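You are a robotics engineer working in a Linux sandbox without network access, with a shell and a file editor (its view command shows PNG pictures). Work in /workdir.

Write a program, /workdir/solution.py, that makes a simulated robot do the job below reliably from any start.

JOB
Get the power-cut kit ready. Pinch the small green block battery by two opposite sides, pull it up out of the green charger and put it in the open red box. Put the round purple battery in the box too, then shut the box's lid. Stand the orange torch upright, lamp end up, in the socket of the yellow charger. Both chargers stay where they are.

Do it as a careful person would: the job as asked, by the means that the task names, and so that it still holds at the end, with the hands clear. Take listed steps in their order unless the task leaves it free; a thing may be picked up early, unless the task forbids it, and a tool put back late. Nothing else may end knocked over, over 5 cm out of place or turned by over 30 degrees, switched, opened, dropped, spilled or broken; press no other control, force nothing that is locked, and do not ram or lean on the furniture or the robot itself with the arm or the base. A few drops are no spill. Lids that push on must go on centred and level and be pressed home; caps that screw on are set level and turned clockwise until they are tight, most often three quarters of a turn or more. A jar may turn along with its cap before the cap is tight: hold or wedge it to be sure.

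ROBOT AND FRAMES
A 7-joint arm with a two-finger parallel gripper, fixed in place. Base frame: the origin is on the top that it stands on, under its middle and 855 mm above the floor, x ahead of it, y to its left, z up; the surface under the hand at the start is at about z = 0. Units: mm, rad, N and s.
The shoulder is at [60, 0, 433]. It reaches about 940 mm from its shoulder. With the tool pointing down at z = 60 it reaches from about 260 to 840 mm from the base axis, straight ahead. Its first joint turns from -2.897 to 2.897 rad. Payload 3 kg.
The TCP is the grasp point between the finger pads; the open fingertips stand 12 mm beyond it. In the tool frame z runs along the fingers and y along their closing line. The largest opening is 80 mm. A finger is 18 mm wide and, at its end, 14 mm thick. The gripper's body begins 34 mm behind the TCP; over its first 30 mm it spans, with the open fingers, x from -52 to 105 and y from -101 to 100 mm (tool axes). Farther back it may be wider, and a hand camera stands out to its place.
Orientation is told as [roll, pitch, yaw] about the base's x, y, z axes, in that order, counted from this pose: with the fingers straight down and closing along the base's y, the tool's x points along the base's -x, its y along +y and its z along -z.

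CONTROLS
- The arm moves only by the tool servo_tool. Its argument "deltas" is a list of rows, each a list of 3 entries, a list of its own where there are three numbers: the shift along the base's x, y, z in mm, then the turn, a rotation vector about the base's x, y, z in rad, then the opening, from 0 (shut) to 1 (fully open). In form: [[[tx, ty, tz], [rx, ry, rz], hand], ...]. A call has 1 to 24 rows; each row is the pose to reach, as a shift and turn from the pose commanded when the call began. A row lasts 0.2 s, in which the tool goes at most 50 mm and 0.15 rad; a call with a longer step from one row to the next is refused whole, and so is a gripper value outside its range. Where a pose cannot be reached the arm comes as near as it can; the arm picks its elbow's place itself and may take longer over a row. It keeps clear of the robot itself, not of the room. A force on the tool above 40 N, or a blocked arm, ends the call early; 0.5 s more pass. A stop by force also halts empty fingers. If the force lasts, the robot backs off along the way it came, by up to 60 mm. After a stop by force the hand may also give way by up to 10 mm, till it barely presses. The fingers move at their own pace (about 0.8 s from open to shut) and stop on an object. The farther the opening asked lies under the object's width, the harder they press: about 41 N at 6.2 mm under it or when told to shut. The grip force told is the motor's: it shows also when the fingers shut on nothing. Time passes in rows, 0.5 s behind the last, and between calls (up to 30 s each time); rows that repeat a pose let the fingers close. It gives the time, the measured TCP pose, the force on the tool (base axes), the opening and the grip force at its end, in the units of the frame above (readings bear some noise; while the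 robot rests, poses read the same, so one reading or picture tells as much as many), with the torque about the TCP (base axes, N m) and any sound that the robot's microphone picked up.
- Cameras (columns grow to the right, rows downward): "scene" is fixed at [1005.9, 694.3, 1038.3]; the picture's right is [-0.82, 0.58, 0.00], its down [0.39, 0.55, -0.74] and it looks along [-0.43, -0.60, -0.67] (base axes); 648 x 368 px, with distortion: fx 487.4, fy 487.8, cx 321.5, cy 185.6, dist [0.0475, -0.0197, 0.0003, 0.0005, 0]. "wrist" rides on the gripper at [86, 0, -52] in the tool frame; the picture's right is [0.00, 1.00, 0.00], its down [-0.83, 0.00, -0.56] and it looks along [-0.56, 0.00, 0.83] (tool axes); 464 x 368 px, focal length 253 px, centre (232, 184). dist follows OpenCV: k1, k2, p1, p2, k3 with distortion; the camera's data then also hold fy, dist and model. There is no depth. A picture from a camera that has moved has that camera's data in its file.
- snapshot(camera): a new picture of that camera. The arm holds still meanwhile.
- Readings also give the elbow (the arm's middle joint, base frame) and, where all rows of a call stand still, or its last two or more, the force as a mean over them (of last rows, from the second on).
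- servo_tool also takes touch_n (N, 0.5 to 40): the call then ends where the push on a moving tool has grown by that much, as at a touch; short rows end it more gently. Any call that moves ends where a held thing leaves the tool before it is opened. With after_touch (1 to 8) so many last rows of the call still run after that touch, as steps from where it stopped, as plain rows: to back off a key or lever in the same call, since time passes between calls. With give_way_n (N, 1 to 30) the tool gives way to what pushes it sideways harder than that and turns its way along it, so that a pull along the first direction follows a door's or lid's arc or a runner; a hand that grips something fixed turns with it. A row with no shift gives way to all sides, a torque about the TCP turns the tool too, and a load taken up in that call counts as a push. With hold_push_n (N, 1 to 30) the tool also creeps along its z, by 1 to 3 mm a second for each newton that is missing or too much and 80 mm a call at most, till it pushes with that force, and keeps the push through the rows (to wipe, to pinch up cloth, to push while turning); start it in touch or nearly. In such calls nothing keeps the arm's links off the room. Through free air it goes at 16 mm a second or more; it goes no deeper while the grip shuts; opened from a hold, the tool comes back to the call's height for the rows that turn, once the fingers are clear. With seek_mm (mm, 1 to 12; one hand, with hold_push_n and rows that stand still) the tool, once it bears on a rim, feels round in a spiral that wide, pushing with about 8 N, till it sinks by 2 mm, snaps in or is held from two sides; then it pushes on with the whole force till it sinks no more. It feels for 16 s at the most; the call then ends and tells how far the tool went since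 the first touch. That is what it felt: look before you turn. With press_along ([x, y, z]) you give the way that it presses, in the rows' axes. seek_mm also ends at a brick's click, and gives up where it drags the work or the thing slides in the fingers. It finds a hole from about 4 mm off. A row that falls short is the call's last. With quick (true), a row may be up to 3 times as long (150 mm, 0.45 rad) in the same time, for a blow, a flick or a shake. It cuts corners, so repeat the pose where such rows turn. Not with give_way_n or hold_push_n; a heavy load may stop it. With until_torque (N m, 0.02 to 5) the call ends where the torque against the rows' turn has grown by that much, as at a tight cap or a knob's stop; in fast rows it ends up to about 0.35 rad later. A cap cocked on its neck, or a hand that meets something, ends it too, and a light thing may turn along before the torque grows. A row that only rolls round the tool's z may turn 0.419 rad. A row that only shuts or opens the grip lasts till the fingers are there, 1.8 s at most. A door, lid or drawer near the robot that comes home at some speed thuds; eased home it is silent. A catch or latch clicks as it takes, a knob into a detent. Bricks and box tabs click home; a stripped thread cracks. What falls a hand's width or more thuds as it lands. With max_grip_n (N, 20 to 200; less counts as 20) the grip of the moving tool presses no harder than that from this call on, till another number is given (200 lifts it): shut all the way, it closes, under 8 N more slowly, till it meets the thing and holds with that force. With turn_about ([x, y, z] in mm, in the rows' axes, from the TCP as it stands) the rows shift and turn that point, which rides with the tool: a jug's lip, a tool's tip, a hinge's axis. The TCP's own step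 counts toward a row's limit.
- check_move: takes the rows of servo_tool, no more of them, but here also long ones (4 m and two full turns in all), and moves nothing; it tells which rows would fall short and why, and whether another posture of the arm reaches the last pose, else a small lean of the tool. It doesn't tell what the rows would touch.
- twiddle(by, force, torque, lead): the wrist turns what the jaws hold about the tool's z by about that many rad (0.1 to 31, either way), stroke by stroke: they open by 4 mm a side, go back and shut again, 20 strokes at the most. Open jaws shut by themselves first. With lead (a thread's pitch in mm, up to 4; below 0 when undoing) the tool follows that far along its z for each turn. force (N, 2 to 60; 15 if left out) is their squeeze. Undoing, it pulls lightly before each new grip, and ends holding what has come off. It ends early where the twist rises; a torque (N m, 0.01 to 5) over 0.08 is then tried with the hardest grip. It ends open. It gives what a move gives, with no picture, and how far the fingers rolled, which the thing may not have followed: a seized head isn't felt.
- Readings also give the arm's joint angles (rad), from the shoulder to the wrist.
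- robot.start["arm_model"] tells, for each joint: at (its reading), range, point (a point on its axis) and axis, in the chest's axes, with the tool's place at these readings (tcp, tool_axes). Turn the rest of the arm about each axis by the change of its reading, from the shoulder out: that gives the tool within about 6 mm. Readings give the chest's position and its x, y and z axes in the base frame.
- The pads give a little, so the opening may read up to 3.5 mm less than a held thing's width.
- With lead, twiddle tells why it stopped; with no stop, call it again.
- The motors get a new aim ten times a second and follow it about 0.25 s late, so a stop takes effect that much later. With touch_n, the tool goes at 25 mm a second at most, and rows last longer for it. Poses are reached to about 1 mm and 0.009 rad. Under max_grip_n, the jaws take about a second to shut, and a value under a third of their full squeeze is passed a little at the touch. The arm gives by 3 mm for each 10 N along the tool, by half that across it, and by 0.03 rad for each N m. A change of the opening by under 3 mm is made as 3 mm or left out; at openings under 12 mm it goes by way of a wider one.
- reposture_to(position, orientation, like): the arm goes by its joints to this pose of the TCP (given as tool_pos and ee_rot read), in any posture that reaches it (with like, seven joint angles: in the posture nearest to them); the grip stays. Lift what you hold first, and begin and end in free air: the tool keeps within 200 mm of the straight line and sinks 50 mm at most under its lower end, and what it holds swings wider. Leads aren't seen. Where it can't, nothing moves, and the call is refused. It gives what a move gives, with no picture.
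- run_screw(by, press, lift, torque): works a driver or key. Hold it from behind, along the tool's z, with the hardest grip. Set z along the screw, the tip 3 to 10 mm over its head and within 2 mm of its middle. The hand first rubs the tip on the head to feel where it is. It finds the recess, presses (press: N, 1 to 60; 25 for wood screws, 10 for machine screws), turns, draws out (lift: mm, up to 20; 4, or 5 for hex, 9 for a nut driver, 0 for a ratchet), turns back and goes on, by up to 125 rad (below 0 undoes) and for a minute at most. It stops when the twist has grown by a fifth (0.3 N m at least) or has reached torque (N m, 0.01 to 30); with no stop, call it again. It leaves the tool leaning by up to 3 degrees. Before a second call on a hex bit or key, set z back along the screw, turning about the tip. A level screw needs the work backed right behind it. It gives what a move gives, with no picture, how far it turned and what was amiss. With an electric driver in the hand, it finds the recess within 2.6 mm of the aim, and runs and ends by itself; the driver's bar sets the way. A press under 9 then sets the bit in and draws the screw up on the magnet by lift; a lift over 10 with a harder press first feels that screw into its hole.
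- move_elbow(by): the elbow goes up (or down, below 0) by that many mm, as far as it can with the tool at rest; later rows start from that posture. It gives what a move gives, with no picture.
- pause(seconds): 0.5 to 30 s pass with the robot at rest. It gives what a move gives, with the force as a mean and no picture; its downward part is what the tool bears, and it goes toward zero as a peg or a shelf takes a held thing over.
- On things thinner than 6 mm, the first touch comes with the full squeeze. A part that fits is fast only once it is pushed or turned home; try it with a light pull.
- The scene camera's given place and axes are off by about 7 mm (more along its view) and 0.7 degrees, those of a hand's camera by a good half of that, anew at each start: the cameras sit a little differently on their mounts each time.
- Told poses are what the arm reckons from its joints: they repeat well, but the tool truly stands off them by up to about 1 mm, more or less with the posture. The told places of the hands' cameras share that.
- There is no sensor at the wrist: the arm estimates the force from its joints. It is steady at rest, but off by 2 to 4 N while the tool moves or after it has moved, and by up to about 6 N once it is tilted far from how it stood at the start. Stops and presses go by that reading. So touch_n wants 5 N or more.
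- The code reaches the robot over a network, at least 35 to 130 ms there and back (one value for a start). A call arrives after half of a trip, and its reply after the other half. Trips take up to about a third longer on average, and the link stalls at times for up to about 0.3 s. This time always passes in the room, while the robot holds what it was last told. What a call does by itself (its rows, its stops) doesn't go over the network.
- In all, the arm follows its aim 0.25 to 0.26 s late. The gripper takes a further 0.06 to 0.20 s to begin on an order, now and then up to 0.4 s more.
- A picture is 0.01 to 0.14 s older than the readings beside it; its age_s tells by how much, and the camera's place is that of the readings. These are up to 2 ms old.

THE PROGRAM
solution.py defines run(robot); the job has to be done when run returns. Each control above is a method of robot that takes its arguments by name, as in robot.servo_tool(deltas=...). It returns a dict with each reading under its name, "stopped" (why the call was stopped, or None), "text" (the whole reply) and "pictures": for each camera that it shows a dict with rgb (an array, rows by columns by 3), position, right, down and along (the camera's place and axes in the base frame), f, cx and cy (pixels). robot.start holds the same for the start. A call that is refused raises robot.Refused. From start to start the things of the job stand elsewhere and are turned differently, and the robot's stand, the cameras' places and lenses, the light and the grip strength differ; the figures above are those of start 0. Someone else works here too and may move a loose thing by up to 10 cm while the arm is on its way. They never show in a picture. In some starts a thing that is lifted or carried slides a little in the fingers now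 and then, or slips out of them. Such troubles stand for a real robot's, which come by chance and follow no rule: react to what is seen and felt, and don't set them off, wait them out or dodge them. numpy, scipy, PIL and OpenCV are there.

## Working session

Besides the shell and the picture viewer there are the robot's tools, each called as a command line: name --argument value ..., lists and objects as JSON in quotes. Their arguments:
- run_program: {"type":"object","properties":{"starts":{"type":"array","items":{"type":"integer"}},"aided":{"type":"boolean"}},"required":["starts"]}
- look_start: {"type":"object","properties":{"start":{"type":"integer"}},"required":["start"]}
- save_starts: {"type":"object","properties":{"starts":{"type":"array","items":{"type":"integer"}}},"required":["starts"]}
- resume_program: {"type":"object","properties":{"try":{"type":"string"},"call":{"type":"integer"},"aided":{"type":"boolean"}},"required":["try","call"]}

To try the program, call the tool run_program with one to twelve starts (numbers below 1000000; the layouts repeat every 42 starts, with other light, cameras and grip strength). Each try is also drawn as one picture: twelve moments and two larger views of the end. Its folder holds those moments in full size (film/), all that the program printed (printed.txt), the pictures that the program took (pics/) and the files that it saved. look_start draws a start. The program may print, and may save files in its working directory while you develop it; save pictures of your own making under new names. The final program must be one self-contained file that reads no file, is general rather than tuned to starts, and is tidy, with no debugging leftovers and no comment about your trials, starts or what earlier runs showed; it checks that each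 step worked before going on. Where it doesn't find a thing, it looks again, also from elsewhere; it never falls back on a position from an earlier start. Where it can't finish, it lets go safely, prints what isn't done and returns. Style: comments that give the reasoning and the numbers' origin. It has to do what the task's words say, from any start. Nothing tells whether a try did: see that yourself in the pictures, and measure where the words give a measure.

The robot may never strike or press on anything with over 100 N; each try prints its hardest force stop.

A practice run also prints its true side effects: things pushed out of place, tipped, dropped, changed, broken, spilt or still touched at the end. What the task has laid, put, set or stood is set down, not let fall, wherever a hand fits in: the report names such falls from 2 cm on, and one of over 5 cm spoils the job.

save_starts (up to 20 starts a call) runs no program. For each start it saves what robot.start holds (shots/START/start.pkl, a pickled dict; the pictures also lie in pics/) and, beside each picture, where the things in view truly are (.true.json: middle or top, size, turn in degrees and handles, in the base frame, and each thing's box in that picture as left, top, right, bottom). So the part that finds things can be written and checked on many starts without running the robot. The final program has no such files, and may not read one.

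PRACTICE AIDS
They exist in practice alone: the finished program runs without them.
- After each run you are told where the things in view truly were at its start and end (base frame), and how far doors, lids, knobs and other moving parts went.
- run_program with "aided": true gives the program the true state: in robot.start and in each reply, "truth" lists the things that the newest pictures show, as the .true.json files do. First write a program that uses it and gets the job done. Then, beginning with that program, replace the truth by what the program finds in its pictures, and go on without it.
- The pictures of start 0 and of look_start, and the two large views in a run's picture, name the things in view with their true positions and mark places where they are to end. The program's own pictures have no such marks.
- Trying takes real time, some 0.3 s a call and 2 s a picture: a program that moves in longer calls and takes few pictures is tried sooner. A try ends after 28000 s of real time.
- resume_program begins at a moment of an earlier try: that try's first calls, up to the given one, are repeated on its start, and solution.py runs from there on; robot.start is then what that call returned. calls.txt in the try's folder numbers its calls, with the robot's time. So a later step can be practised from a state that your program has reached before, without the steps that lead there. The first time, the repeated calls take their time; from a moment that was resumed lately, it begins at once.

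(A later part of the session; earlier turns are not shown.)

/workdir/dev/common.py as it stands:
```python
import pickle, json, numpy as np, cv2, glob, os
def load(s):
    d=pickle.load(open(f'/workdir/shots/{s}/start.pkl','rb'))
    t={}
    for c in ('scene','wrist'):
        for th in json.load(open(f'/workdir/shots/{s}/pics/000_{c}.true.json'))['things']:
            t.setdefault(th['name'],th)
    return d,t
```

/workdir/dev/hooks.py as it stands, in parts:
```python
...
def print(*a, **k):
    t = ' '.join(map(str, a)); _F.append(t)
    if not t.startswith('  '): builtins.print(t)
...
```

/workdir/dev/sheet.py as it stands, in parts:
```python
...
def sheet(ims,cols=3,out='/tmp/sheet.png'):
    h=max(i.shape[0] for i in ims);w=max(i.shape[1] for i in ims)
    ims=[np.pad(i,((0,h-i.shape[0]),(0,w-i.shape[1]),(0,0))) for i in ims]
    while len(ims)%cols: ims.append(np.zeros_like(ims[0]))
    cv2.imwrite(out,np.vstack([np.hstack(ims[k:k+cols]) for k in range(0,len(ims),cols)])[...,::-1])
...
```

```bash
cd /workdir; cat src/p4_world.py; cat runs/011_start1/trace.txt
```

```text
# ------------------------------------------------------------------------------------- world

CHARGERS = ("green", "yellow")


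class World:
    """What is known of the things, the room and the cameras, from all pictures so far."""

    def __init__(self, robot):
        self.robot, self.things, self.room = robot, {}, None
        self.watched = ["box", "yellow", "green", "torch", "cell"]
        self.mounts = {"wrist": np.zeros(6), "scene": np.zeros(6)}
        # Until they are calibrated: a few times the mounts' stated errors, as they tell at the table.
        self.doubts = {"wrist": 10.0, "scene": 28.0}
        self.sightings = []  # (view, charger's name, outline, lamps) in the hand's camera
        self.landmarks = {}  # a thing's pixel in the scene camera, and its place by the hand's
        self.surveyed = False

    def solids(self, **instead):
        """All obstacles. Things that are named are put elsewhere or, with None, left out."""
        things = [*{**self.things, **instead}.values(), self.room]
        return STAND + [solid for thing in things if thing for solid in thing.solids()]

    def in_box(self, place):
        box = self.things.get("box")
        return bool(box) and (np.abs(local([*place[:2], 0], box.x, box.y, box.yaw)[:2])
                              < [105, 69]).all()

    def on_table(self, points, slack):
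        places = local(points, self.room.x, self.room.y, self.room.yaw)[..., :2]
        return (places > TABLE_LOW - slack).all() and (places < TABLE_HIGH + slack).all()

    def floor_at(self, name, place):
        """The level that a thing at this place rests on."""
        socket = self.things.get({"torch": "yellow", "block": "green"}.get(name))
        if socket and np.linalg.norm(socket.place[:2] - place) < 20:
            return SOCKET_FLOOR
        return BOX_FLOOR if name != "box" and self.in_box(place) else 0.0

    def possible(self, name, thing):
        """Things lie within reach and on the table, and chargers face the room, where the box is."""
        if not 230 < np.hypot(thing.x - LINKS[0, 0], thing.y) < 1020:
            return False
        if name in CHARGERS and "box" in self.things:
            _, before, _ = local(self.things["box"].place, thing.x, thing.y, thing.yaw)
            if before < 0:
                return False
        return not self.surveyed or self.on_table(thing.place, 40)

    def set_slot(self, loaded):
        """Green on green, the block is seen as a part of its charger as long as it is in it."""
        green = self.things["green"]
        place = green.x, green.y, green.yaw
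        self.things["green"] = Thing(GREEN_LOADED if loaded else GREEN_EMPTY, *place,
                                     doubt=green.doubt)
        self.watched = [name for name in self.watched if name not in ("green", "block")]
        self.watched.append("green" if loaded else "block")
        if loaded:
            self.things["block"] = Thing(BLOCK_UP, *place, SOCKET_FLOOR, min(green.doubt, 5))

    def take(self, camera, reply=None):
        reply = reply or self.robot.snapshot(camera=camera)
        return View(reply["pictures"][camera], self.mounts[camera], self.doubts[camera])

    def search(self, view, name, known):
        without = self.things["green"].parts() if name == "block" else ()
        thing = find(view, STANCES[name], known, lambda thing: self.possible(name, thing),
                     lambda place: self.floor_at(name, place), without)
        return thing or (self.peek(view, name, known) if name in ("block", "cell") else None)

    def peek(self, view, name, known):
        """In the box's shade a battery may be black but for its top. Then it is enough that its
        colour shows to the hand's camera through the box's opening."""
        box, stance = self.things.get("box"), STANCES[name][0]
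        if not box or box.stance is BOX_DOWN or box.doubt > 12 or view.mount is self.mounts["scene"]:
            return None
        patch = view.masks[stance.shape.colour] & view.paint([box.at(slab(97, -61, 61, 20, (43, 0)))])
        spot = view.on_level(np.argwhere(patch).mean(0)[::-1], 35) if patch.sum() > 25 else None
        if spot is None:
            return None
        if known and known.doubt < LOST and np.linalg.norm((spot - known.place)[:2]) < 25:
            return known
        return Thing(stance, *spot[:2], box.yaw, BOX_FLOOR, 12)

    def update(self, view, held=None):
        """Takes in what a picture shows, and returns those things as it shows them."""
        seen = {}
        for name in self.watched:
            if name == held:
                continue
            known = self.things.get(name)
            thing = self.search(view, name, known)
            if thing is None:
                if known and self.surveyed and view.belies(known):
                    self.things[name] = known.lost()
                continue
            seen[name] = thing
            moved = known and (thing.stance is not known.stance or np.linalg.norm(
                thing.place - known.place) > thing.doubt + known.doubt)
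            if moved:
                self.sightings = [old for old in self.sightings if old[1] != name]
            if not known or moved or thing.doubt < known.doubt + 1:
                self.things[name] = thing
        if view.mount is self.mounts["scene"]:
            self.calibrate_scene(view, seen)
        elif not self.surveyed:
            self.calibrate_wrist(view, seen)
        if not self.surveyed:
            self.place_room()
        elif "green" in self.watched:
            self.set_slot(True)
        return seen

    def place_room(self):
        """The room goes with the chargers; the line between the two gives the better yaw."""
        green, yellow = (self.things.get(name) for name in CHARGERS)
        if green and yellow and abs(np.linalg.norm(yellow.place - green.place)
                                    - CHARGER_SPACING) < 20 + green.doubt + yellow.doubt:
            yaw = np.arctan2(yellow.y - green.y, yellow.x - green.x)
            self.room = Thing(ROOM, green.x, green.y, yaw, doubt=min(green.doubt, 35))
        elif green or yellow:
            best = min(filter(None, (green, yellow)), key=lambda charger: charger.doubt)
            corner = best.at([0 if best is green else -CHARGER_SPACING, 0, 0])
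            self.room = Thing(ROOM, *corner[:2], best.yaw, doubt=min(best.doubt, 35) + 20)

    def calibrate_wrist(self, view, seen):
        """Fits the hand's camera's mount and the chargers' places to all clear sightings of them.
        Seen from several sides, only the true mount makes the sightings agree."""
        count = len(self.sightings)
        for name in CHARGERS:
            if name in seen and seen[name].doubt < view.doubt + 3:
                silhouette = view.silhouette(seen[name])
                blob = max(view.blobs(name), key=lambda blob: overlap(blob, silhouette)[1])
                self.sightings.append((view, name, view.outline(blob, 50),
                                       view.lamps(name, seen[name])))
        if len(self.sightings) == count:
            return
        names = sorted({name for _, name, _, _ in self.sightings})

        def chargers(values):
            return {name: Thing(self.things[name].stance, *place)
                    for name, place in zip(names, values[6:].reshape(-1, 3))}

        def misfit(values):
            self.mounts["wrist"][:], things, off = values[:6], chargers(values), []
            for view, name, edge, lamps in self.sightings:
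                off.append(0.5 * view.distance(edge, things[name].parts()))
                if lamps is not None:
                    off.append(2 * (view.project(things[name].at(LAMPS[name])) - lamps).ravel())
            return np.concatenate(off)

        places = [(self.things[name].x, self.things[name].y, self.things[name].yaw) for name in names]
        values = settle(misfit, np.append(np.zeros(6), places),
                        [3, 3, 4] + [0.006] * 3 + [20, 20, 0.3] * len(names), (12, 6, 3, 1.5, 1, 0.6))
        self.mounts["wrist"][:] = values[:6]
        # The more the camera's bearings differ, the less of the mount's error is left.
        bearings = np.array([view.told_axes[:, 0] for view, _, _, _ in self.sightings])
        self.doubts["wrist"] = float(np.clip(10 - 12 * np.linalg.norm(bearings.std(0)), 1.5, 10))
        for name, thing in chargers(values).items():
            thing.doubt = self.doubts["wrist"] + 0.5
            self.things[name] = thing

    def calibrate_scene(self, view, seen):
        """Fits the scene camera's mount to the places that the hand's camera has found."""
        fresh = {name: (view.project(thing.at(20 * UP)), self.things[name].at(20 * UP))
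                 for name, thing in seen.items() if name not in self.landmarks
                 and thing.doubt < view.doubt + 6 and self.things[name].doubt < 6}
        if not fresh:
            return
        self.landmarks.update(fresh)
        pixels, points = map(np.array, zip(*self.landmarks.values()))

        def misfit(values):
            view.mount[:] = values
            return (view.project(points) - pixels).ravel()

        view.mount[:] = settle(misfit, np.zeros(6), [7, 7, 12] + [0.012] * 3)
        self.doubts["scene"] = max(8.0, 22.0 - 5 * len(points))
   [0] scene: box(-7.6,-17.7,-1) d31; yellow(-5.5,-20.4,2) d31; green(542,-189,2) d33 loaded; torch(-6.9,-14.3,0) d31; cell(-4.8,-14.9,4) d31
   [0] wrist: box(1.7,1.4,-0) d16; yellow(-0.0,2.6,-0) d12; green(550,-168,-2) d13 loaded; torch(4.8,2.0,0) d12; cell(1.8,1.6,-1) d12
        cal [ 0.2  1.2 -3.1] [-0.05 -0.03 -0.03] [('g', True), ('y', False)] green(554,-168,3) d10 loaded; yellow(3.4,1.4,0) d10
   [1] t3 [577  38 339] [-0.    0.13  0.15] q[ 0.   0.1  0.   2.2 -0.   1.  -0.1] w80.1 F[-1.  2.  0.]  
   [2] t5 [675 -37 228] [0.   0.25 0.3 ] q[-0.   0.6 -0.   1.7 -0.1  1.1 -0.3] w80.1 F[-1.  4.  0.]  
   [3] t6 [654 -73 220] [0.   0.25 0.3 ] q[-0.1  0.5 -0.   1.8 -0.1  1.  -0.3] w80.1 F[1. 2. 0.]  
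   [4] scene: box(-7.0,-17.5,-1) d31; yellow(-5.5,-20.8,1) d31; green(-8.0,-19.2,1) d33; torch(-7.0,-14.1,0) d31; cell(-4.8,-14.3,4) d31
   [5] wrist: yellow(2.0,2.8,-0) d11; green(0.5,2.7,-1) d12; torch(2.7,2.7,0) d15; cell(3.7,3.4,-1) d11
        cal [-0.9  0.5 -6.3] [ 0.12  0.02 -0.  ] [('g', True), ('y', True)] green(-1.6,1.0,-1) d9; yellow(1.0,0.2,0) d9
   [6] t11 [639 -52 207] [ 0.   -0.1  -1.28] q[ 0.3  0.4 -0.3  2.1  0.1  0.5  1.2] w80.1 F[1. 1. 2.]  
   [7] scene: box(-7.9,-17.1,-1) d31; yellow(-4.9,-21.2,2) d31; green(-7.9,-19.0,1) d33; torch(-7.0,-14.1,0) d31; cell(-5.1,-14.4,4) d31
   [8] wrist: yellow(3.1,-1.8,-0) d10; green(-0.5,-0.7,-0) d10; cell(4.3,1.6,1) d9
        cal [-1.5 -0.2 -7.1] [ 0.08 -0.04 -0.14] [('g', False), ('y', True)] green(-1.9,-0.4,-0) d3; yellow(1.7,-0.8,1) d3
   [9] t16 [645 -82 218] [ 0.    0.24 -0.  ] q[-0.1  0.5 -0.   1.9 -0.   1.  -0.1] w80.1 F[2. 2. 0.]  
   [10] t19 [ 650 -110  229] [0.   0.6  1.28] q[ 0.   0.5 -0.1  1.9 -0.7  1.  -0.9] w80.1 F[ 0.  3. -1.]  
   [11] scene: box(-7.2,-17.2,-1) d31; yellow(-5.1,-21.0,1) d31; green(-8.2,-18.8,0) d33; torch(-7.0,-14.1,0) d31; cell(-4.8,-14.7,3) d31
   [12] wrist: yellow(2.2,0.3,-0) d4; green(-1.0,1.4,1) d4; cell(6.6,4.9,-1) d9
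        cal [-1.  -0.8 -5.9] [ 0.07 -0.04 -0.33] [('g', True), ('y', True)] green(-1.4,-0.0,-0) d2; yellow(1.2,0.4,1) d2
   [13] t23 [486 124 325] [-0.    0.59  0.52] q[ 0.2  0.2  0.1  2.1 -0.1  1.5 -0.1] w80.1 F[2. 1. 0.]  
   [14] scene: box(-1.3,-2.5,-1) d15; yellow(0.5,-1.5,2) d20; torch(-1.8,1.2,0) d15; cell(0.4,3.0,4) d15; green(-1.1,-1.1,1) d18
   [15] wrist: box(-1.9,-0.0,0) d3; yellow(3.6,-1.3,1) d19; torch(-0.5,0.2,0) d8; green(0.1,-1.2,0) d4
   [16] t26 [486 123 325] [-0.    0.59  0.52] q[ 0.2  0.2  0.1  2.1 -0.1  1.5 -0.1] w44.0 F[2. 1. 0.]  
   [17]S t28 [486 123 324] [0.   0.59 0.52] q[ 0.7  0.2 -0.3  2.1 -0.1  1.4 -0.2] w44.0 F[0. 1. 0.]  
   [18]S t29 [486 124 324] [0.   0.59 0.52] q[ 1.1  0.2 -0.8  2.1  0.   1.4 -0.3] w44.0 F[1. 2. 0.]  
   [19] t33 [ 549 -151   88] [-0.    0.5   1.57] q[ 0.5  0.8 -0.7  2.3 -0.4  0.2 -1.2] w44.0 F[0. 0. 1.]  
   [20] scene: box(-1.7,-2.2,-1) d15; yellow(0.4,-1.2,2) d15; torch(-1.6,1.2,0) d15; cell(0.7,2.4,2) d15; green(1.6,-2.1,5) d19
   [21] wrist: green(-0.8,-1.3,-0) d2
   [22] t34 [ 549 -152   88] [-0.    0.5   1.57] q[ 0.5  0.8 -0.7  2.3 -0.4  0.2 -1.2] w44.0 F[ 2.  2. -0.]  
   [23] t37 [ 550 -171   53] [0.   0.49 1.57] q[ 0.4  0.9 -0.6  2.2 -0.4  0.1 -1.2] w44.0 F[0. 1. 2.]  
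   [24] t39 [ 550 -171   52] [0.01 0.5  1.58] q[ 0.4  0.9 -0.6  2.2 -0.4  0.1 -1.2] w26.0 F[-0.  1.  1.]  
   [25] t41 [ 549 -171  102] [0.01 0.5  1.58] q[ 0.5  0.7 -0.7  2.3 -0.3  0.2 -1.3] w26.0 F[ 2.  3. -1.]  
   [26] scene: box(-1.7,-1.0,-1) d11; yellow(0.3,-0.9,1) d11; torch(-1.6,2.0,0) d11; cell(0.7,3.6,4) d11
        load sunk 0.0 axis [ 0.003 -0.002  1.   ] centre [ 548.9 -171.3   87.1] true (549.0, -170.0, 87.0, np.float64(0.0), 0)
   [27] wrist: 
   [28] t46 [499 -85 104] [0.   0.5  0.89] q[ 0.6  0.7 -0.6  2.3 -0.   0.6 -0.8] w26.0 F[3. 2. 1.]  
   [29] t50 [447   0 106] [0.01 0.5  0.22] q[ 0.6  0.6 -0.5  2.4  0.3  0.8 -0.4] w26.0 F[2. 3. 0.]  
      TRUE block now [448.   0.  91.] tilt 0 (was [ 549. -170.   87.])
   [30] scene: box(-1.6,-0.2,-1) d11; yellow(-2.3,-0.1,-2) d16; torch(-1.6,2.1,0) d11; cell(1.0,3.1,3) d11
        load sunk 0.0 axis [-0.003 -0.002  1.   ] centre [446.9   0.6  91.4] true (448.0, 0.0, 91.0, np.float64(4.9218284906240095), 0)
   [31] wrist: box(-0.5,0.2,-0) d16
   [32] t52 [447   0 106] [0.01 0.5  0.21] q[ 0.6  0.6 -0.5  2.4  0.3  0.8 -0.4] w26.0 F[ 2.  2. -0.]  
   [33] t56 [448   1  43] [0.01 0.5  0.22] q[ 0.6  0.8 -0.4  2.3  0.4  0.7 -0.5] w26.0 F[2. 2. 2.]  the row's line, as far along as the tool got 
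   [34] t58 [448   1  43] [0.01 0.5  0.22] q[ 0.6  0.8 -0.4  2.3  0.4  0.7 -0.5] w36.0 F[2. 2. 1.]  
   [35] t60 [448   1 116] [0.01 0.5  0.22] q[ 0.6  0.5 -0.6  2.4  0.3  0.8 -0.4] w36.0 F[0. 3. 0.]  
   [36] t62 [490   1 169] [0.  0.6 0. ] q[ 0.6  0.5 -0.6  2.2  0.3  1.2 -0.2] w36.0 F[2. 5. 1.]  
   [37] scene: box(-1.5,-1.5,-2) d11; yellow(1.6,-0.5,4) d14; torch(-1.1,1.8,0) d11; cell(0.7,3.4,4) d11
   [38] wrist: box(-0.8,0.3,-1) d8; block(-0.5,1.3,0) d4
   [39] t64 [489   1 168] [0.  0.6 0. ] q[ 0.6  0.5 -0.6  2.2  0.3  1.2 -0.2] w79.7 F[2. 5. 1.]  
   [40] t67 [783  26  62] [-0.    0.3  -1.03] q[ 0.3  1.3 -0.5  1.   0.8  1.2  0.7] w79.7 F[-0.  2. -1.]  
   [41] scene: box(-2.2,-0.8,-2) d11; torch(-1.9,1.5,0) d11; cell(1.6,2.4,0) d12
   [42] wrist: cell(-1.0,0.1,0) d2
the round battery in the box: the cell lies elsewhere than planned
   [43] t69 [776  20  62] [ 0.    0.3  -1.01] q[ 0.3  1.3 -0.5  1.1  0.8  1.2  0.6] w79.7 F[2. 3. 0.]  
   [44] scene: box(-1.8,-0.8,-2) d11; torch(-2.1,1.3,0) d11; cell(2.1,1.3,-4) d12
   [45] wrist: cell(-0.5,0.5,-0) d2
   [46] t71 [775  20  62] [ 0.    0.3  -1.02] q[ 0.3  1.3 -0.5  1.1  0.8  1.1  0.6] w79.7 F[1. 3. 0.]  
   [47] t74 [768  33  17] [ 0.    0.3  -1.02] q[ 0.3  1.3 -0.5  1.1  0.8  1.1  0.6] w79.7 F[2. 2. 2.]  
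   [48] t76 [768  33  17] [ 0.    0.3  -1.02] q[ 0.3  1.3 -0.5  1.1  0.8  1.1  0.6] w59.0 F[2. 2. 2.]  
   [49] t78 [768  33  42] [ 0.    0.3  -1.02] q[ 0.3  1.3 -0.5  1.1  0.8  1.1  0.6] w59.0 F[ 1.  1. -2.]  
   [50] scene: box(-2.0,-1.5,-2) d11; torch(-2.2,0.9,0) d11
   [51] wrist: 
   [52] t83 [548  -2 100] [-0.    0.3  -0.82] q[ 0.5  0.7 -0.6  2.2  0.9  0.8  0.1] w7.5 F[ 1.  1. -1.] l; the commanded pose is now the measured one 
the round battery in the box: the cell has slipped out of the fingers
      TRUE cell now [559.   7.  16.] tilt 25 (was [768.  32.  41.])
   [53] scene: box(-2.3,-2.7,-3) d11; torch(-2.6,1.3,0) d11
   [54] wrist: box(-0.7,0.7,-1) d18; block(-0.5,1.3,0) d4
   [55] t86 [581 -20 225] [ 0.    0.59 -0.52] q[ 0.4  0.6 -0.6  1.8  0.5  1.4  0.1] w0.0 F[ 2.  2. -1.]  
   [56] scene: box(-1.8,-1.6,-2) d11; yellow(-0.6,-1.0,2) d11; torch(-2.6,1.3,0) d11
   [57] wrist: box(-1.4,0.1,-1) d7; torch(-0.1,1.1,0) d7; block(-1.6,1.7,-2) d9
   [58] t90 [580  23 224] [0.   0.6  0.52] q[ 0.6  0.6 -0.5  1.9  0.   1.3 -0.5] w0.0 F[2. 2. 1.]  
   [59] scene: box(-2.3,-1.5,-2) d11; torch(-2.5,1.0,0) d11
   [60] wrist: box(-1.8,-0.2,-1) d5; yellow(1.0,-0.3,1) d7; cell(3.9,-5.0,-17) d6; block(-1.7,1.3,-1) d9
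the round battery in the box: the arm finds no free way
the round battery in the box: the arm finds no free way
the round battery in the box: the arm finds no free way
the round battery in the box: the arm finds no free way
the round battery in the box: the arm finds no free way
the round battery in the box: the arm finds no free way
the round battery in the box: the arm finds no free way
the round battery in the box: the arm finds no free way
the round battery in the box: the arm finds no free way
the round battery in the box: the arm finds no free way
Not done: the round battery in the box, the lid shut, the torch in its charger, the hand clear
cpu 21
```

```bash
cd /workdir/dev; python sheet.py ../runs/011_start1 51 53 57 60 2>&1 | tail -3; cat sheet.py | head -30; ls ../runs/011_start1 ../runs/011_start1/film
```

```text
"""python sheet.py RUN n1 n2 ... -> /tmp/sheet.png of snapshots with these call numbers"""
import sys,pickle,numpy as np,cv2
def pics(run):
    L=pickle.load(open(f'/workdir/runs/{run}/log.pkl','rb'))
    return {n:e[1] for n,e in enumerate(L) if e[0] in('snap','start')},L
def sheet(ims,cols=3,out='/tmp/sheet.png'):
    h=max(i.shape[0] for i in ims);w=max(i.shape[1] for i in ims)
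    ims=[np.pad(i,((0,h-i.shape[0]),(0,w-i.shape[1]),(0,0))) for i in ims]
    while len(ims)%cols: ims.append(np.zeros_like(ims[0]))
    cv2.imwrite(out,np.vstack([np.hstack(ims[k:k+cols]) for k in range(0,len(ims),cols)])[...,::-1])
if __name__=='__main__':
    P,_=pics(sys.argv[1]);ims=[]
    for n in map(int,sys.argv[2:]):
        im=np.ascontiguousarray(list(P[n]['pictures'].values())[-1]['rgb']).copy();cv2.putText(im,str(n),(4,16),0,.6,(255,255,0),2);ims.append(im)
    sheet(ims,min(3,len(ims)))
../runs/011_start1:
calls.txt
film
film.png
log.pkl
pics
printed.txt
solution.py
trace.txt

../runs/011_start1/film:
00_0s.png
01_6s.png
02_19s.png
03_29s.png
04_39s.png
05_46s.png
06_62s.png
07_67s.png
08_69s.png
09_78s.png
10_86s.png
11_90s.png
```

```bash
cd /workdir; cat src/p2_vision.py
```

```text
# ---------------------------------------------------------------------------------- pictures

def colour_masks(rgb):
    """Masks by hue (degrees), saturation and value. The wood has hue 24..30 and saturation under
    0.8. Orange and yellow both redden in shade, so the line between them goes with the value."""
    hsv = cv2.cvtColor(cv2.GaussianBlur(rgb.astype(np.float32) / 255, (0, 0), 0.7),
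                       cv2.COLOR_RGB2HSV)
    hue, sat, val = (hsv[..., 0] + 120) % 360 - 120, hsv[..., 1], hsv[..., 2]
    below_yellow = hue < 14 + 17 * val
    masks = {
        "red": (hue > -9) & (hue < 9.5) & (sat > 0.42) & (val > 0.03),
        "orange": (hue > 8) & below_yellow & (sat > 0.79) & (val > 0.2)
                  & ((hue < 22) | (val > 0.6)),
        "yellow": ~below_yellow & (hue < 58) & (val > 0.22)
                  & ((sat > 0.9) | ((hue > 35) & (sat > 0.6))),
        "purple": (hue > -85) & (hue < -9) & (sat > 0.28) & (val > 0.04),
        "green": (hue > 70) & (hue < 150) & (sat > 0.25) & (val > 0.035),
        "silver": (sat < 0.36) & (val > 0.12),
        "black": (sat < 0.36) | (val < 0.12),
        "wood": (hue > 19) & (hue < 36) & (sat > 0.45) & (sat < 0.79) & (val > 0.12),
    }
    # The torch's shaded foot reads as red: a warm patch that is mostly orange is all orange.
    warm = masks["red"] | masks["orange"]
    count, labels = cv2.connectedComponents(warm.astype(np.uint8))
    orange = np.bincount(labels[masks["orange"]], minlength=count) > np.bincount(labels.ravel()) / 2
    masks["orange"] |= orange[labels]
    masks["red"] &= ~orange[labels]
    speck = np.ones((3, 3), np.uint8)
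    return {name: cv2.morphologyEx(mask.astype(np.uint8), cv2.MORPH_OPEN, speck)
            for name, mask in masks.items()}


class View:
    """A picture and its camera. `mount` is the camera's error on its mount: a shift and a rotation
    vector in the camera's own axes, shared by all pictures of that camera."""

    def __init__(self, picture, mount, doubt):
        self.mount, self.doubt = mount, doubt
        self.focal = np.array([picture["f"], picture.get("fy", picture["f"])])
        self.centre = np.array([picture["cx"], picture["cy"]]) - 0.5  # to pixel indices
        self.rgb = np.ascontiguousarray(picture["rgb"])
        if "dist" in picture:
            lens = np.array([[self.focal[0], 0, self.centre[0]],
                             [0, self.focal[1], self.centre[1]], [0, 0, 1]])
            self.rgb = cv2.undistort(self.rgb, lens, np.asarray(picture["dist"], float))
        self.size = np.array(self.rgb.shape[1::-1])
        self.told_place = np.asarray(picture["position"], float)
        self.told_axes = np.array([picture["right"], picture["down"], picture["along"]], float).T
        self.masks = colour_masks(self.rgb)

    def frame(self):
        return (self.told_place + self.told_axes @ self.mount[:3],
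                self.told_axes @ cv2.Rodrigues(self.mount[3:])[0])

    def project(self, points):
        place, axes = self.frame()
        seen = (np.asarray(points, float) - place) @ axes
        return self.centre + self.focal * seen[..., :2] / np.maximum(seen[..., 2:], 10)

    def on_level(self, pixel, z):
        """Where a pixel's ray meets the level z, or None if it does not point down."""
        place, axes = self.frame()
        ray = axes @ np.append((np.asarray(pixel) - self.centre) / self.focal, 1)
        return place + ray * (z - place[2]) / ray[2] if ray[2] < -0.1 else None

    def shows(self, pixels, border=3):
        return ((pixels >= border) & (pixels < self.size - 1 - border)).all(-1)

    def blobs(self, colour, without=()):
        """The patches of a colour outside the parts `without`, largest first. A gap of a few
        pixels, as a highlight makes, does not split a patch."""
        gap = np.ones((5, 5), np.uint8)
        mask = self.masks[colour] & (1 - cv2.dilate(self.paint(without), gap))
        count, labels = cv2.connectedComponents(cv2.dilate(mask, gap))
        areas = np.bincount(labels[mask > 0], minlength=count)
        return [((labels == k) & (mask > 0)).astype(np.uint8)
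                for k in np.argsort(-areas)[:25] if areas[k] >= 20]

    def outline(self, blob, most=160):
        """Points of a blob's outer edge, each moved along its normal to where the colour is half
        way from inside to outside, which is good to a fraction of a pixel."""
        blob = cv2.morphologyEx(blob, cv2.MORPH_CLOSE, np.ones((3, 3), np.uint8))
        edge = np.vstack(cv2.findContours(blob, cv2.RETR_EXTERNAL, cv2.CHAIN_APPROX_NONE)[0])[:, 0]
        edge = edge[self.shows(edge)]
        edge = edge[::len(edge) // most + 1]
        soft = cv2.GaussianBlur(blob.astype(np.float32), (0, 0), 1.5)
        x, y = edge.T
        out = np.stack([soft[y, x - 1] - soft[y, x + 1], soft[y - 1, x] - soft[y + 1, x]], 1)
        out /= np.linalg.norm(out, axis=1, keepdims=True) + 1e-9
        across = edge[:, None] + out[:, None] * np.linspace(-2, 3, 11)[:, None]
        colours = np.stack([map_coordinates(self.rgb[..., k], [across[..., 1], across[..., 0]],
                                            float, order=1, mode="nearest") for k in range(3)], -1)
        step = colours[:, :1] - colours[:, -1:]
        inside = ((colours - colours[:, -1:]) * step).sum(-1) / ((step ** 2).sum(-1) + 1)
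        return edge + out * (-2.25 + 0.5 * np.clip(inside, 0, 1).sum(1))[:, None]

    def hull(self, points):
        """The outline of a convex part, cut off at 10 mm before the camera."""
        place, axes = self.frame()
        depth = (points - place) @ axes[:, 2] - 10
        if depth.max() <= 0:
            return np.array([(-9e3, 0), (-8e3, 0), (-8e3, 1e3)])
        if depth.min() < 0:
            front, back = depth > 0, depth <= 0
            share = (depth[front, None] / (depth[front, None] - depth[back]))[..., None]
            cuts = (1 - share) * points[front, None] + share * points[back]
            points = np.vstack([points[front], *cuts])
        pixels = self.project(points)
        return pixels[cv2.convexHull(pixels.astype(np.float32), returnPoints=False)[:, 0]]

    def distance(self, pixels, parts):
        """Signed distance in px from pixels to the silhouette of convex parts, below 0 inside."""
        nearest = np.full(len(pixels), 1e3)
        for part in parts:
            hull = self.hull(part)
            side = np.roll(hull, -1, 0) - hull
            out = side[:, ::-1] * [1, -1] / (np.linalg.norm(side, axis=1, keepdims=True) + 1e-9)
            nearest = np.minimum(nearest, (pixels @ out.T - (hull * out).sum(1)).max(1))
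        return nearest

    def paint(self, parts):
        mask = np.zeros(self.rgb.shape[:2], np.uint8)
        for part in parts:
            corners = np.clip(self.hull(part), -2e4, 2e4)
            cv2.fillConvexPoly(mask, np.round(corners * 8).astype(np.int32), 1, shift=3)
        return mask

    def hiding(self, parts, covers):
        """Those covers that lie before the coloured part."""
        place = self.frame()[0]
        return [cover for cover in covers if np.linalg.norm(cover.mean(0) - place)
                < np.linalg.norm(parts[0].mean(0) - place)]

    def misfit(self, edge, parts, covers):
        """How far outline points lie off what shows of the coloured parts, in px."""
        return np.maximum(self.distance(edge, parts),
                          -self.distance(edge, self.hiding(parts, covers)))

    def silhouette(self, thing):
        parts = thing.parts()
        return self.paint(parts) & (1 - self.paint(self.hiding(parts, thing.covers())))

    def belies(self, thing):
        """Whether the picture shows that a thing is not at its place: the table shows there or,
        seen from close by, its colour goes on beyond its outline."""
        silhouette, colour = self.silhouette(thing), thing.shape.colour
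        far = max(np.linalg.norm(thing.place + 20 * UP - self.told_place), 60)
        slack = (thing.doubt + self.doubt) * self.focal[0] / far + 1
        core = cv2.distanceTransform(silhouette, cv2.DIST_L2, 3) > slack
        # A highlight on the thing may have the wood's colour.
        own = cv2.dilate(self.masks[colour], np.ones((7, 7), np.uint8))
        wrong = np.count_nonzero(self.masks["wood"][core] > own[core])
        if far < 300 and colour != "green":
            beyond = cv2.distanceTransform(1 - silhouette, cv2.DIST_L2, 3) > 2 * slack
            wrong += sum(np.count_nonzero(blob[beyond]) for blob in self.blobs(colour)
                         if blob[core].any())
        return wrong > 0.06 * np.count_nonzero(core) + 12

    def lamps(self, name, charger):
        """Pixels of a charger's two lamps, which burn out to white in a green glow, or None."""
        expected = self.project(charger.at(LAMPS[name]))
        spacing = np.linalg.norm(expected[1] - expected[0])
        if spacing < 8 or not self.shows(expected, spacing).all():
            return None
        corner = np.maximum(expected.mean(0) - 2 * spacing, 0).astype(int)
        patch = self.rgb[corner[1]:, corner[0]:][:int(4 * spacing), :int(4 * spacing)].astype(float)
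        white = np.clip(patch.min(2) - 90, 0, 90) * (patch[..., 1] >= patch[..., 0] - 5)
        count, labels = cv2.connectedComponents((white > 0).astype(np.uint8))
        if count < 2:
            return None
        mass = np.bincount(labels.ravel(), white.ravel())
        rows, columns = np.nonzero((mass > 0.4 * mass.max())[labels])
        weight, pixels = white[rows, columns], np.c_[columns, rows] + corner
        side = (pixels - np.average(pixels, 0, weight)) @ (expected[1] - expected[0]) > 0
        if side.all() or not side.any():
            return None
        seen = np.array([np.average(pixels[half], 0, weight[half]) for half in (~side, side)])
        whole = np.linalg.norm(seen[1] - seen[0] - expected[1] + expected[0]) < 0.15 * spacing
        return seen if whole else None


def settle(misfit, guess, spread, scales=(8, 5, 3, 2, 1.4, 1, 0.8, 0.8)):
    """Robust least squares about a guess with the given spread. The scale of what still counts as
    an inlier shrinks from round to round; points inside a silhouette, which shade and things in
    front produce, are given up sooner than points outside."""
    guess, spread = np.asarray(guess, float), np.asarray(spread, float)
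    change = np.zeros(len(guess))
    for scale in scales:
        values = guess + change * spread
        off = misfit(values)
        slopes = np.stack([misfit(values + step) - off for step in np.diag(spread) / 200], 1) * 200
        weights = 1 / (1 + (off / np.where(off > 0, 1.5 * scale, scale)) ** 2)
        change -= np.linalg.solve((slopes.T * weights) @ slopes + np.eye(len(guess)),
                                  (slopes.T * weights) @ off + change)
    return guess + change * spread


def overlap(blob, silhouette):
    """Shares of the blob that the silhouette explains, and of the silhouette that it fills."""
    common = np.count_nonzero(blob & silhouette)
    return common / np.count_nonzero(blob), common / max(np.count_nonzero(silhouette), 1)


def judge(view, blob, edge, thing):
    """How well a thing fits a blob, up to 1 and 0 for a poor fit, and the share of it that shows."""
    parts, silhouette = thing.parts(), view.silhouette(thing)
    explained, filled = overlap(blob, silhouette)
    on_edge = np.mean(np.abs(view.misfit(edge, parts, thing.covers())) < 1.5)
    if explained < 0.85 or filled < 0.5 or on_edge < 0.5:
        return 0.0, 0.0
    score = explained * filled ** 0.5 * on_edge
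    # Only the silver or black end tells which way a round thing lies.
    end = view.paint(thing.covers()) > silhouette
    if end.any() and thing.stance.turns:
        score *= 0.6 + 0.4 * min(1.0, 2 * view.masks[thing.shape.trim][end].mean())
    return score, filled * view.shows(view.project(np.vstack(parts))).mean()


def fit(view, blob, guess, floor_at):
    """(score, share that shows, thing) for a thing fitted to a blob from a guess."""
    def misfit(values):
        thing = Thing(guess.stance, *values, floor)
        return view.misfit(edge, thing.parts(), thing.covers())

    edge, floor, values = view.outline(blob), None, [guess.x, guess.y, guess.yaw]
    for _ in range(2):
        if floor != floor_at(values[:2]):
            floor = floor_at(values[:2])
            values = settle(misfit, values, [20, 20, 0.4])
    thing = Thing(guess.stance, *values[:2], values[2] if guess.stance.turns else 0.0, floor)
    score, share = judge(view, blob, edge, thing)
    # The camera's own doubt, a pixel's size at the thing, and more for what is hidden or cut off.
    pixel = np.linalg.norm(thing.place - view.told_place) / view.focal[0]
    thing.doubt = view.doubt + pixel + 30 * max(0.0, 0.75 - share)
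    return score, share, thing


def guesses(view, blob, stance, possible):
    """(overlap, thing) for each yaw of a stance, set so that its silhouette centres on the blob."""
    level = np.vstack(Thing(stance, 0, 0, 0).parts())[:, 2].mean()
    spot = view.on_level(np.argwhere(blob).mean(0)[::-1], level)
    if spot is None:
        return
    for yaw in np.arange(max(stance.turns, 1)) * 2 * PI / max(stance.turns, 1):
        if stance.shape is BLOCK:
            yaw /= 2  # half a turn leaves it the same
        thing = Thing(stance, *spot[:2], yaw)
        if not possible(thing):
            continue
        for _ in range(2):
            moments = cv2.moments(view.silhouette(thing), True)
            if not 0.5 < moments["m00"] / np.count_nonzero(blob) < 4:
                return
            drawn = view.on_level(np.array([moments["m10"], moments["m01"]]) / moments["m00"], level)
            if drawn is None:
                return
            thing = Thing(stance, *(thing.place + spot - drawn)[:2], yaw)
        yield np.prod(overlap(blob, view.silhouette(thing))), thing


def find(view, stances, known, possible, floor_at, without=()):
    """The best fit in a picture of a thing in any of its stances at a possible place, or None.

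    A glimpse confirms a thing at its known place, a new place takes half of it in view, and a new
    stance most of it. Where it still fits well at its known place, nothing else is tried."""
    usual = known.stance if known else stances[0]
    best, best_score = None, 0.0
    for blob in view.blobs(usual.shape.colour, without):
        if known and overlap(blob, view.silhouette(known))[0] > 0.5:
            score, share, thing = fit(view, blob, known, floor_at)
            if score > 0.75 and share > 0.2:
                return thing
            if 1.1 * score > best_score and share > 0.2:
                best, best_score = thing, 1.1 * score
        tries = sorted((guess for stance in stances for guess in guesses(view, blob, stance, possible)),
                       key=lambda guess: -guess[0] - 0.1 * (guess[1].stance is usual))
        for guess in [guess for match, guess in tries[:6] if match > 0.25]:
            score, share, thing = fit(view, blob, guess, floor_at)
            score *= share > 0.45 if thing.stance is usual else 0.9 * (share > 0.7)
            if score > best_score and possible(thing):
                best, best_score = thing, score
    return best
```

```bash
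cd /workdir/dev; python sheet.py 011_start1 51 54 57 60 2>&1 | tail -3; python - <<'E'
import cv2
im=cv2.imread('/tmp/sheet.png'); f=cv2.imread('/workdir/runs/011_start1/film/11_90s.png'); print(im.shape,f.shape)
E
```

```text
(736, 1392, 3) (400, 640, 3)
```

View /tmp/sheet.png

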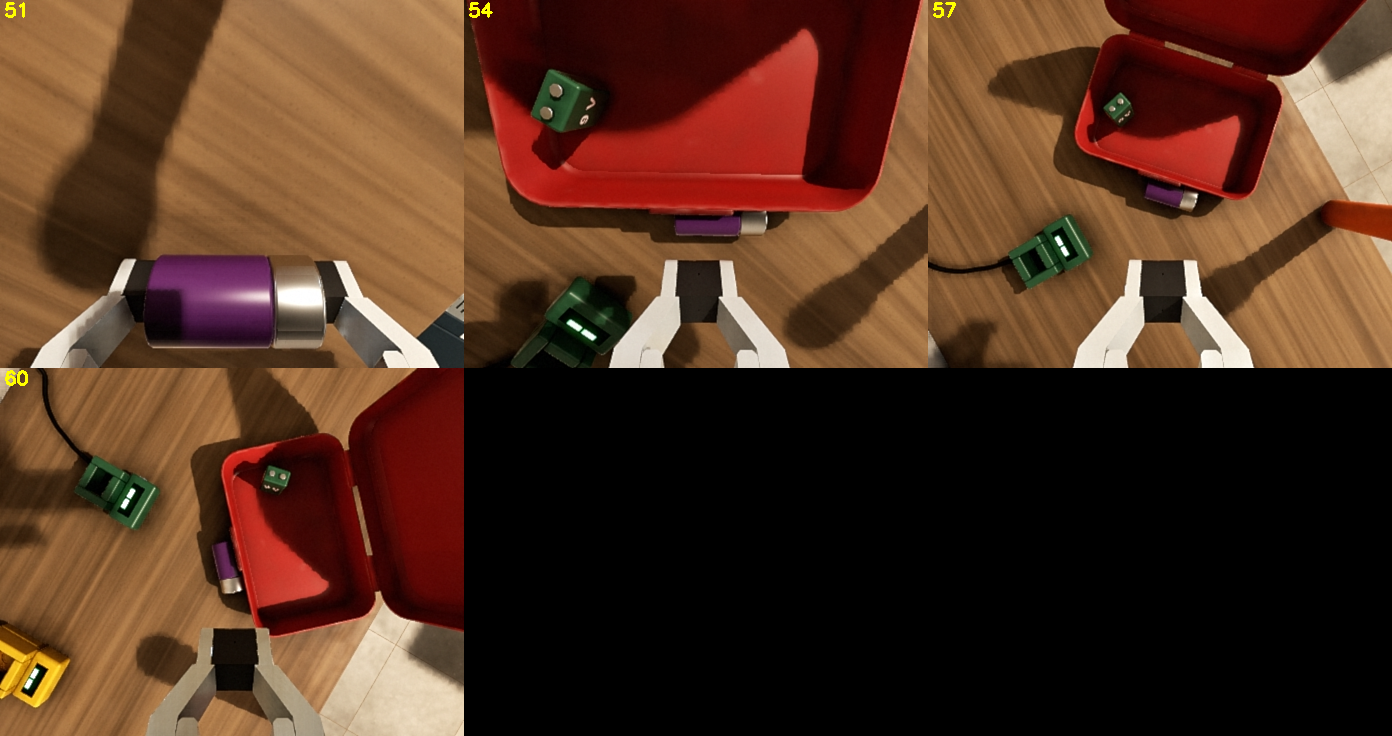

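```bash
cd /workdir; cat dev/fake.py; cat dev/ed.py; cat build.sh; cat dev/fall.sh
```

```text
"""Geometry-only stand-in for the robot: tests the planner and job logic on all layouts."""
import sys,time,io,contextlib
import prog as P
from prog import *
from common import load
r=np.radians
class FView:
    def __init__(s,cam,pose,mount,doubt): s.cam,s.pose,s.mount,s.doubt=cam,pose,mount,doubt
class Fake:
    class Refused(Exception): pass
    def __init__(s,start,seed=None,verbose=False):
        d,t=load(start);s.verbose=verbose
        g=t['charged spare battery'];y=t['torch charger cradle'];T=t['orange torch'];D=t['torch battery'];B=t['lunch box']
        yaw=r(g['yaw'])+PI
        s.T={'green':Thing(STANCES['green'][0],*g['centre'][:2],yaw,doubt=0),'yellow':Thing(STANCES['yellow'][0],*y['top'][:2],yaw,doubt=0),
          'torch':Thing(TORCH_UP,*T['centre'][:2],0,doubt=0),'cell':Thing(STANCES['cell'][0],*D['centre'][:2],r(D['yaw'])+PI/2,doubt=0),
          'box':Thing(STANCES['box'][0],*B['centre'][:2],r(B['yaw']),doubt=0),'block':Thing(BLOCK_UP,*g['centre'][:2],yaw,13,doubt=0)}
        s.room=Thing(ROOM,*g['centre'][:2],yaw,doubt=0)
        s.q=np.array(d['joint angles'],float);s.pose=np.r_[d['tool_pos'],d['ee_rot']];s.w=80.;s.held=None;s.t=0;s.n=0;s.pics=0
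        s.hits=set();s.rng=np.random.default_rng(seed);s.events=[]
        s.start=s.reply()
    def free(s,name,th):
        p=local(th.place,s.room.x,s.room.y,s.room.yaw)[:2]
        m=90 if name=='box' else 35
        if (p<TABLE_LOW+m).any() or (p>TABLE_HIGH-m).any(): return False
        pts=np.vstack(th.parts()+th.covers()+[th.at([[0,0,20]])])
        sol=[x for n,o in s.T.items() if n!=name for x in o.solids()]+s.room.solids()+STAND[1:]
        if min((gaps(x,pts,0)+x.margin).min() for x in sol)<6: return False
        for n,o in s.T.items():
            if n!=name:
                if min((gaps(x,np.vstack(o.parts()+o.covers()),0)+x.margin).min() for x in th.solids())<6: return False
        inbox=lambda b,p:(np.abs(local(p,b.x,b.y,b.yaw)[:2])<[105,69]).all()
        if name=='box': return not any(inbox(th,o.place) for n,o in s.T.items() if n!='box')
        return not inbox(s.T['box'],th.place)
    def shove(s,name,dist=100,stance=None,around=None,turn_by=0.5):
        o=s.T.get(name)
        for _ in range(300):
            p=(o.place if around is None else around)+heading(s.rng.uniform(0,7))*s.rng.uniform(.3,1)*dist
            st=stance or o.stance
            th=Thing(st,*p[:2],((o.yaw if o else 0)+s.rng.uniform(-turn_by,turn_by))*bool(st.turns),doubt=0)
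            if s.free(name,th): s.T[name]=th;s.events.append(f'{name}->{st.name} {np.round(p[:2])} {np.degrees(th.yaw):.0f}');return True
    def reply(s,**k):
        return dict(tool_pos=s.pose[:3].copy(),ee_rot=wrap(s.pose[3:]),gripper_width=s.w,wrist_force=[0,0,0],clock=s.t,**{'joint angles':s.q.copy(),'stopped':None,**k})
    def snapshot(s,camera): s.pics+=1;s.n+=1;return s.reply()
    def check(s):
        o,a=link_frames(s.q);L=ARM_BALLS[:,0].astype(int);c=o[L]+(a[L]@ARM_BALLS[:,1:4,None])[...,0]
        for x in [x for t in s.T.values() for x in t.solids()]+s.room.solids()+STAND:
            g=gaps(x,c,ARM_BALLS[:,4])+x.margin
            if g.min()<-3 and s.n>1: s.hits.add((x.name,int(L[g.argmin()]),s.n))
        if (s.q<JOINTS_LOW-.1).any() or (s.q>JOINTS_HIGH+.1).any(): s.hits.add(('limit',s.n))
    def floor(s,name,p):
        b=s.T['box'];y=s.T['yellow']
        if name=='torch' and np.linalg.norm(p[:2]-y.place[:2])<4: return 13.
        return 4.5 if (np.abs(local(p,b.x,b.y,b.yaw)[:2])<[105,69]).all() else 0.
    def on_row(s): return None
    def reposture_to(s,position,orientation,like):
        s.n+=1;q1=reach(np.array(like),s.pose,4)[0];s.t+=.7+np.abs(q1-s.q).max()/.55;s.sw=getattr(s,'sw',0)+1
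        for q in np.linspace(s.q,q1,7):
            s.q=q;s.check();s.dev=max(getattr(s,'dev',0),np.linalg.norm(link_frames(q)[0][7]-s.pose[:3]))
        if s.verbose: print('   swivel',np.round(s.q,1))
        return s.reply()
    def servo_tool(s,deltas,touch_n=None):
        assert 1<=len(deltas)<=24;s.n+=1;s.t+=.7
        p0=s.pose.copy();R0=tool_axes(p0);k={}
        for sh,rv,h in deltas:
            R=Rotation.from_rotvec(rv).as_matrix()@R0
            e=Rotation.from_matrix(R*[-1,1,-1]).as_euler('xyz');new=np.r_[p0[:3]+sh,s.pose[3:]+wrap(e-s.pose[3:])]
            assert np.linalg.norm(new[:3]-s.pose[:3])<=50 and Rotation.from_matrix(R@tool_axes(s.pose).T).magnitude()<=.15 and 0<=h<=1
            stop=False
            if s.held:
                th=s.held.thing(new);pen=s.floor(s.held.name,th.origin)-s.held.foot(new)[2]
                if pen>0 and touch_n: new[2]+=pen;stop=True
                elif pen>1: s.hits.add(('load in floor',s.n))
            b=s.T['box'];lp=local(new[:3],b.x,b.y,b.yaw)
            if s.w<5 and abs(lp[0])<105 and b.stance.name!='down' and 20<lp[1]<60 and 150<lp[2]<190 and local(s.pose[:3],b.x,b.y,b.yaw)[1]>lp[1]:
                s.T['box']=Thing(STANCES['box'][1],b.x,b.y,b.yaw,doubt=0)
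            if touch_n and b.stance.name=='down' and abs(lp[0])<60 and abs(lp[1])<69 and lp[2]<87: new[2]=87;stop=True;k['heard']='click';s.shut=True
            if not s.held and abs(s.w-50)<1 and 25<lp[2]<40 and abs(lp[0])<130 and abs(lp[1])<90 and (np.abs(local(s.pose[:3],b.x,b.y,b.yaw)[:2])<[92.5,56.5]).all():
                d=turn(2,b.yaw)@np.r_[np.sign(lp[:2])*np.maximum(np.abs(lp[:2])-[92,56],0),0]
                for n in('box','block','cell'):
                    o=s.T.get(n)
                    if o and (n=='box' or o.floor==4.5): s.T[n]=Thing(o.stance,*(o.place+d)[:2],o.yaw,o.floor,0)
                s.drag=getattr(s,'drag',0)+d
            q,ok=trace(s.q,np.array([[s.pose,new]]),30);s.q=q[0,-1];s.pose=new;s.t+=.2
            if not ok.all(): s.hits.add(('unreached',s.n))
            s.check()
            if stop: k['stopped']='as much as was asked';break
            ev=s.on_row()
            if ev: k['stopped']=ev;break
        h=deltas[-1][2]*80
        if s.held and h>s.w:
            th=s.held.thing(s.pose);ac=th.axes@s.held.stance.axes[0];st=s.held.stance
            if s.held.name=='torch' and th.axes[2,2]>.97: st=TORCH_UP
            c=th.origin-placed(st.shift,0,0,np.arctan2(ac[1],ac[0]))
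            s.T[s.held.name]=Thing(st,*c[:2],np.arctan2(ac[1],ac[0])*bool(st.turns),s.floor(s.held.name,th.origin),doubt=0);s.held=None
        if not s.held:
            s.w=h
            if h==0:
                for n in('block','cell','torch'):
                    th=s.T.get(n)
                    for g,gy,al in [(g,y,a) for g in (th.stance.grips if th else ()) for y in g.yaws for a in g.alongs]:
                        if np.linalg.norm(th.at([al,0,0])[:2]-s.pose[:2])<5 and s.pose[2]<th.floor+g.top and abs(wrap(th.yaw+gy-s.pose[5]))<.14:
                            s.held=Load(n,th,s.pose,g.width);s.w=g.width;del s.T[n];break
        if s.verbose: print('  ',s.n,np.round(s.pose[:3]),np.round(s.pose[3:],2),np.round(s.q,1),s.w,k)
        return s.reply(**k)
def take(w,camera,reply=None):
    if reply is None: w.robot.snapshot(camera)
    return FView(camera,w.robot.pose.copy(),w.mounts[camera],w.doubts[camera])
def search(w,view,name,known):
    th=w.robot.T.get(name)
    if th is None or (name=='block' and th.floor==13): return None
    if name in('block','cell') and th.floor==4.5 and w.robot.T['box'].stance.name=='down': return None
    if view.cam=='wrist':
        c=(np.vstack(th.parts()).mean(0)+45*UP*(name=='torch' and th.stance is TORCH_UP)-view.pose[:3])@tool_axes(view.pose)-CAMERA;c=turn(1,CAMERA_TILT)@c
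        if c[2]<10 or abs(c[0])>.75*c[2] or abs(c[1])>.9*c[2]: return None
    return Thing(th.stance,th.x,th.y,th.yaw,th.floor,view.doubt+1)
def calw(w,view,seen):
    for n in CHARGERS:
        if n in seen: w.sightings.append((view,n,0,0))
    w.doubts['wrist']=max(1.5,10-2*len(w.sightings))
def cals(w,view,seen): w.doubts['scene']=8. if w.doubts['wrist']<7 else 28.
def ml(load,view,pose):
    h=FAKE[0].held
    if h:
        load.axes,load.origin=h.axes,h.origin
        if load.stance is TORCH_UP: load.up=load.axes[:,2]
    return np.linalg.norm(load.origin-load.taken[1])
FAKE=[None]
FView.belies=lambda v,t:not any(o.shape.colour==t.shape.colour and np.linalg.norm(o.place-t.place)<t.doubt+20 for o in FAKE[0].T.values()) and v.cam=='scene'
World.take,World.search,World.calibrate_wrist,World.calibrate_scene,Load.measure=take,search,calw,cals,ml
def worst(pl,post):
    c=pl.centres(post);out=[]
    for x in pl.solids:
        g=gaps(x,c,pl.balls[:,4])
        if x.name in pl.touching: g[...,len(ARM_BALLS):]=99
        if x.name==pl.target: g[...,pl.balls[:,0]==7]=99
        i=np.unravel_index(g.argmin(),g.shape);out.append((g.min(),x.name,np.round(pl.balls[i[-1]]).astype(int).tolist(),i[0]))
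    return min(out)
_mr=Job.make_room
def make_room(job,nw):
    for pl in nw.planners if DIAG else ():
        a=pl.arm;post,ok=pl.traced;ways=pl.ways.repeat(9,0)
        room=np.min([g.min(1) for g in pl.room(post,True,pl.solids).values()]+[np.full(len(post),99)],0);lee=np.minimum(post-JOINTS_LOW,JOINTS_HIGH-post).min(1)
        sys.stderr.write(f'from {np.round(a.pose,1)} q {np.round(a.joints,1)} target {pl.target} load {a.load and a.load.name}\n')
        for k in np.argsort(-np.minimum(room,100*lee.min(1))+100*~ok)[:DIAG]:
            w=worst(pl,post[k]);sys.stderr.write(f'   {np.round(ways[k,-1],1)} sw{k%9} ok{ok[k]} lee{lee[k].min():.2f}@{lee[k].argmin()+1} gap {w[0]:.0f} {w[1:3]}\n')
    job.dn=getattr(job,'dn',0)+1
    if DIAG and job.dn>=int(__import__('os').environ.get('DN',1)): raise SystemExit
    _mr(job,nw)
DIAG=int(__import__('os').environ.get('DIAG',0))
Job.make_room=make_room
_sa=Job.set_aside
def sa(job,nw=None): job.robot.events.append('aside:'+job.arm.load.name);_sa(job,nw)
Job.set_aside=sa
_db=Job.draw_box
def db(job,side): job.robot.events.append(f'draw{np.round(side[:2])}');_db(job,side)
Job.draw_box=db
np.set_printoptions(suppress=True,linewidth=200)
def trial(f,label):
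    t0=time.time();out=io.StringIO();FAKE[0]=f
    if f.verbose: P.run(f)
    else:
        with contextlib.redirect_stdout(out): P.run(f)
    L=out.getvalue().strip().split('\n');u=list(dict.fromkeys(L))
    good=all(n in f.T for n in('block','cell','torch')) and f.T['block'].floor==4.5==f.T['cell'].floor and f.T['torch'].floor==13 and getattr(f,'shut',0)
    print(label,'OK ' if good else 'BAD',f'{f.t:.0f}s {f.n}c {f.pics}p sw{getattr(f,"sw",0)} dev{getattr(f,"dev",0):.0f} cpu{time.time()-t0:.0f}',sorted(f.hits,key=str)[:5] or '',f.events or '',' | '.join(x.split(': ',1)[-1].replace('the arm finds no free way','NOWAY').replace('the ','')[-50:] for x in u if x!='Done.'),flush=True)
    return good
if __name__=='__main__':
    ss=[int(a) for a in sys.argv[1:] if a!='v'] or range(42)
    for s in ss:
        try: trial(Fake(s,verbose='v' in sys.argv),s)
        except SystemExit: print('^',s,flush=True)
def sub(path, old, new, count=1):
    path='/workdir/'+path
    s=open(path).read(); assert old in s,(path,old[:70]); open(path,'w').write(s.replace(old,new,count))
#!/bin/sh
# dev only: concatenates the parts; "./build.sh dev" appends the practice hooks
cd /workdir
cat src/p0_head.py src/p1_shapes.py src/p2_vision.py src/p3_arm.py src/p4_world.py src/p5_job.py > dev/prog.py
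if [ "$1" = dev ]; then cat dev/prog.py dev/hooks.py $2 > solution.py; elif [ "$1" = final ]; then cp dev/prog.py solution.py; fi
export OMP_NUM_THREADS=1 OPENBLAS_NUM_THREADS=1
(python ${1:-fake.py} $(seq 0 20) > f1.txt 2>&1 &  python ${1:-fake.py} $(seq 21 41) > f2.txt 2>&1; wait); cat f1.txt f2.txt | cut -c1-${W:-170}
```

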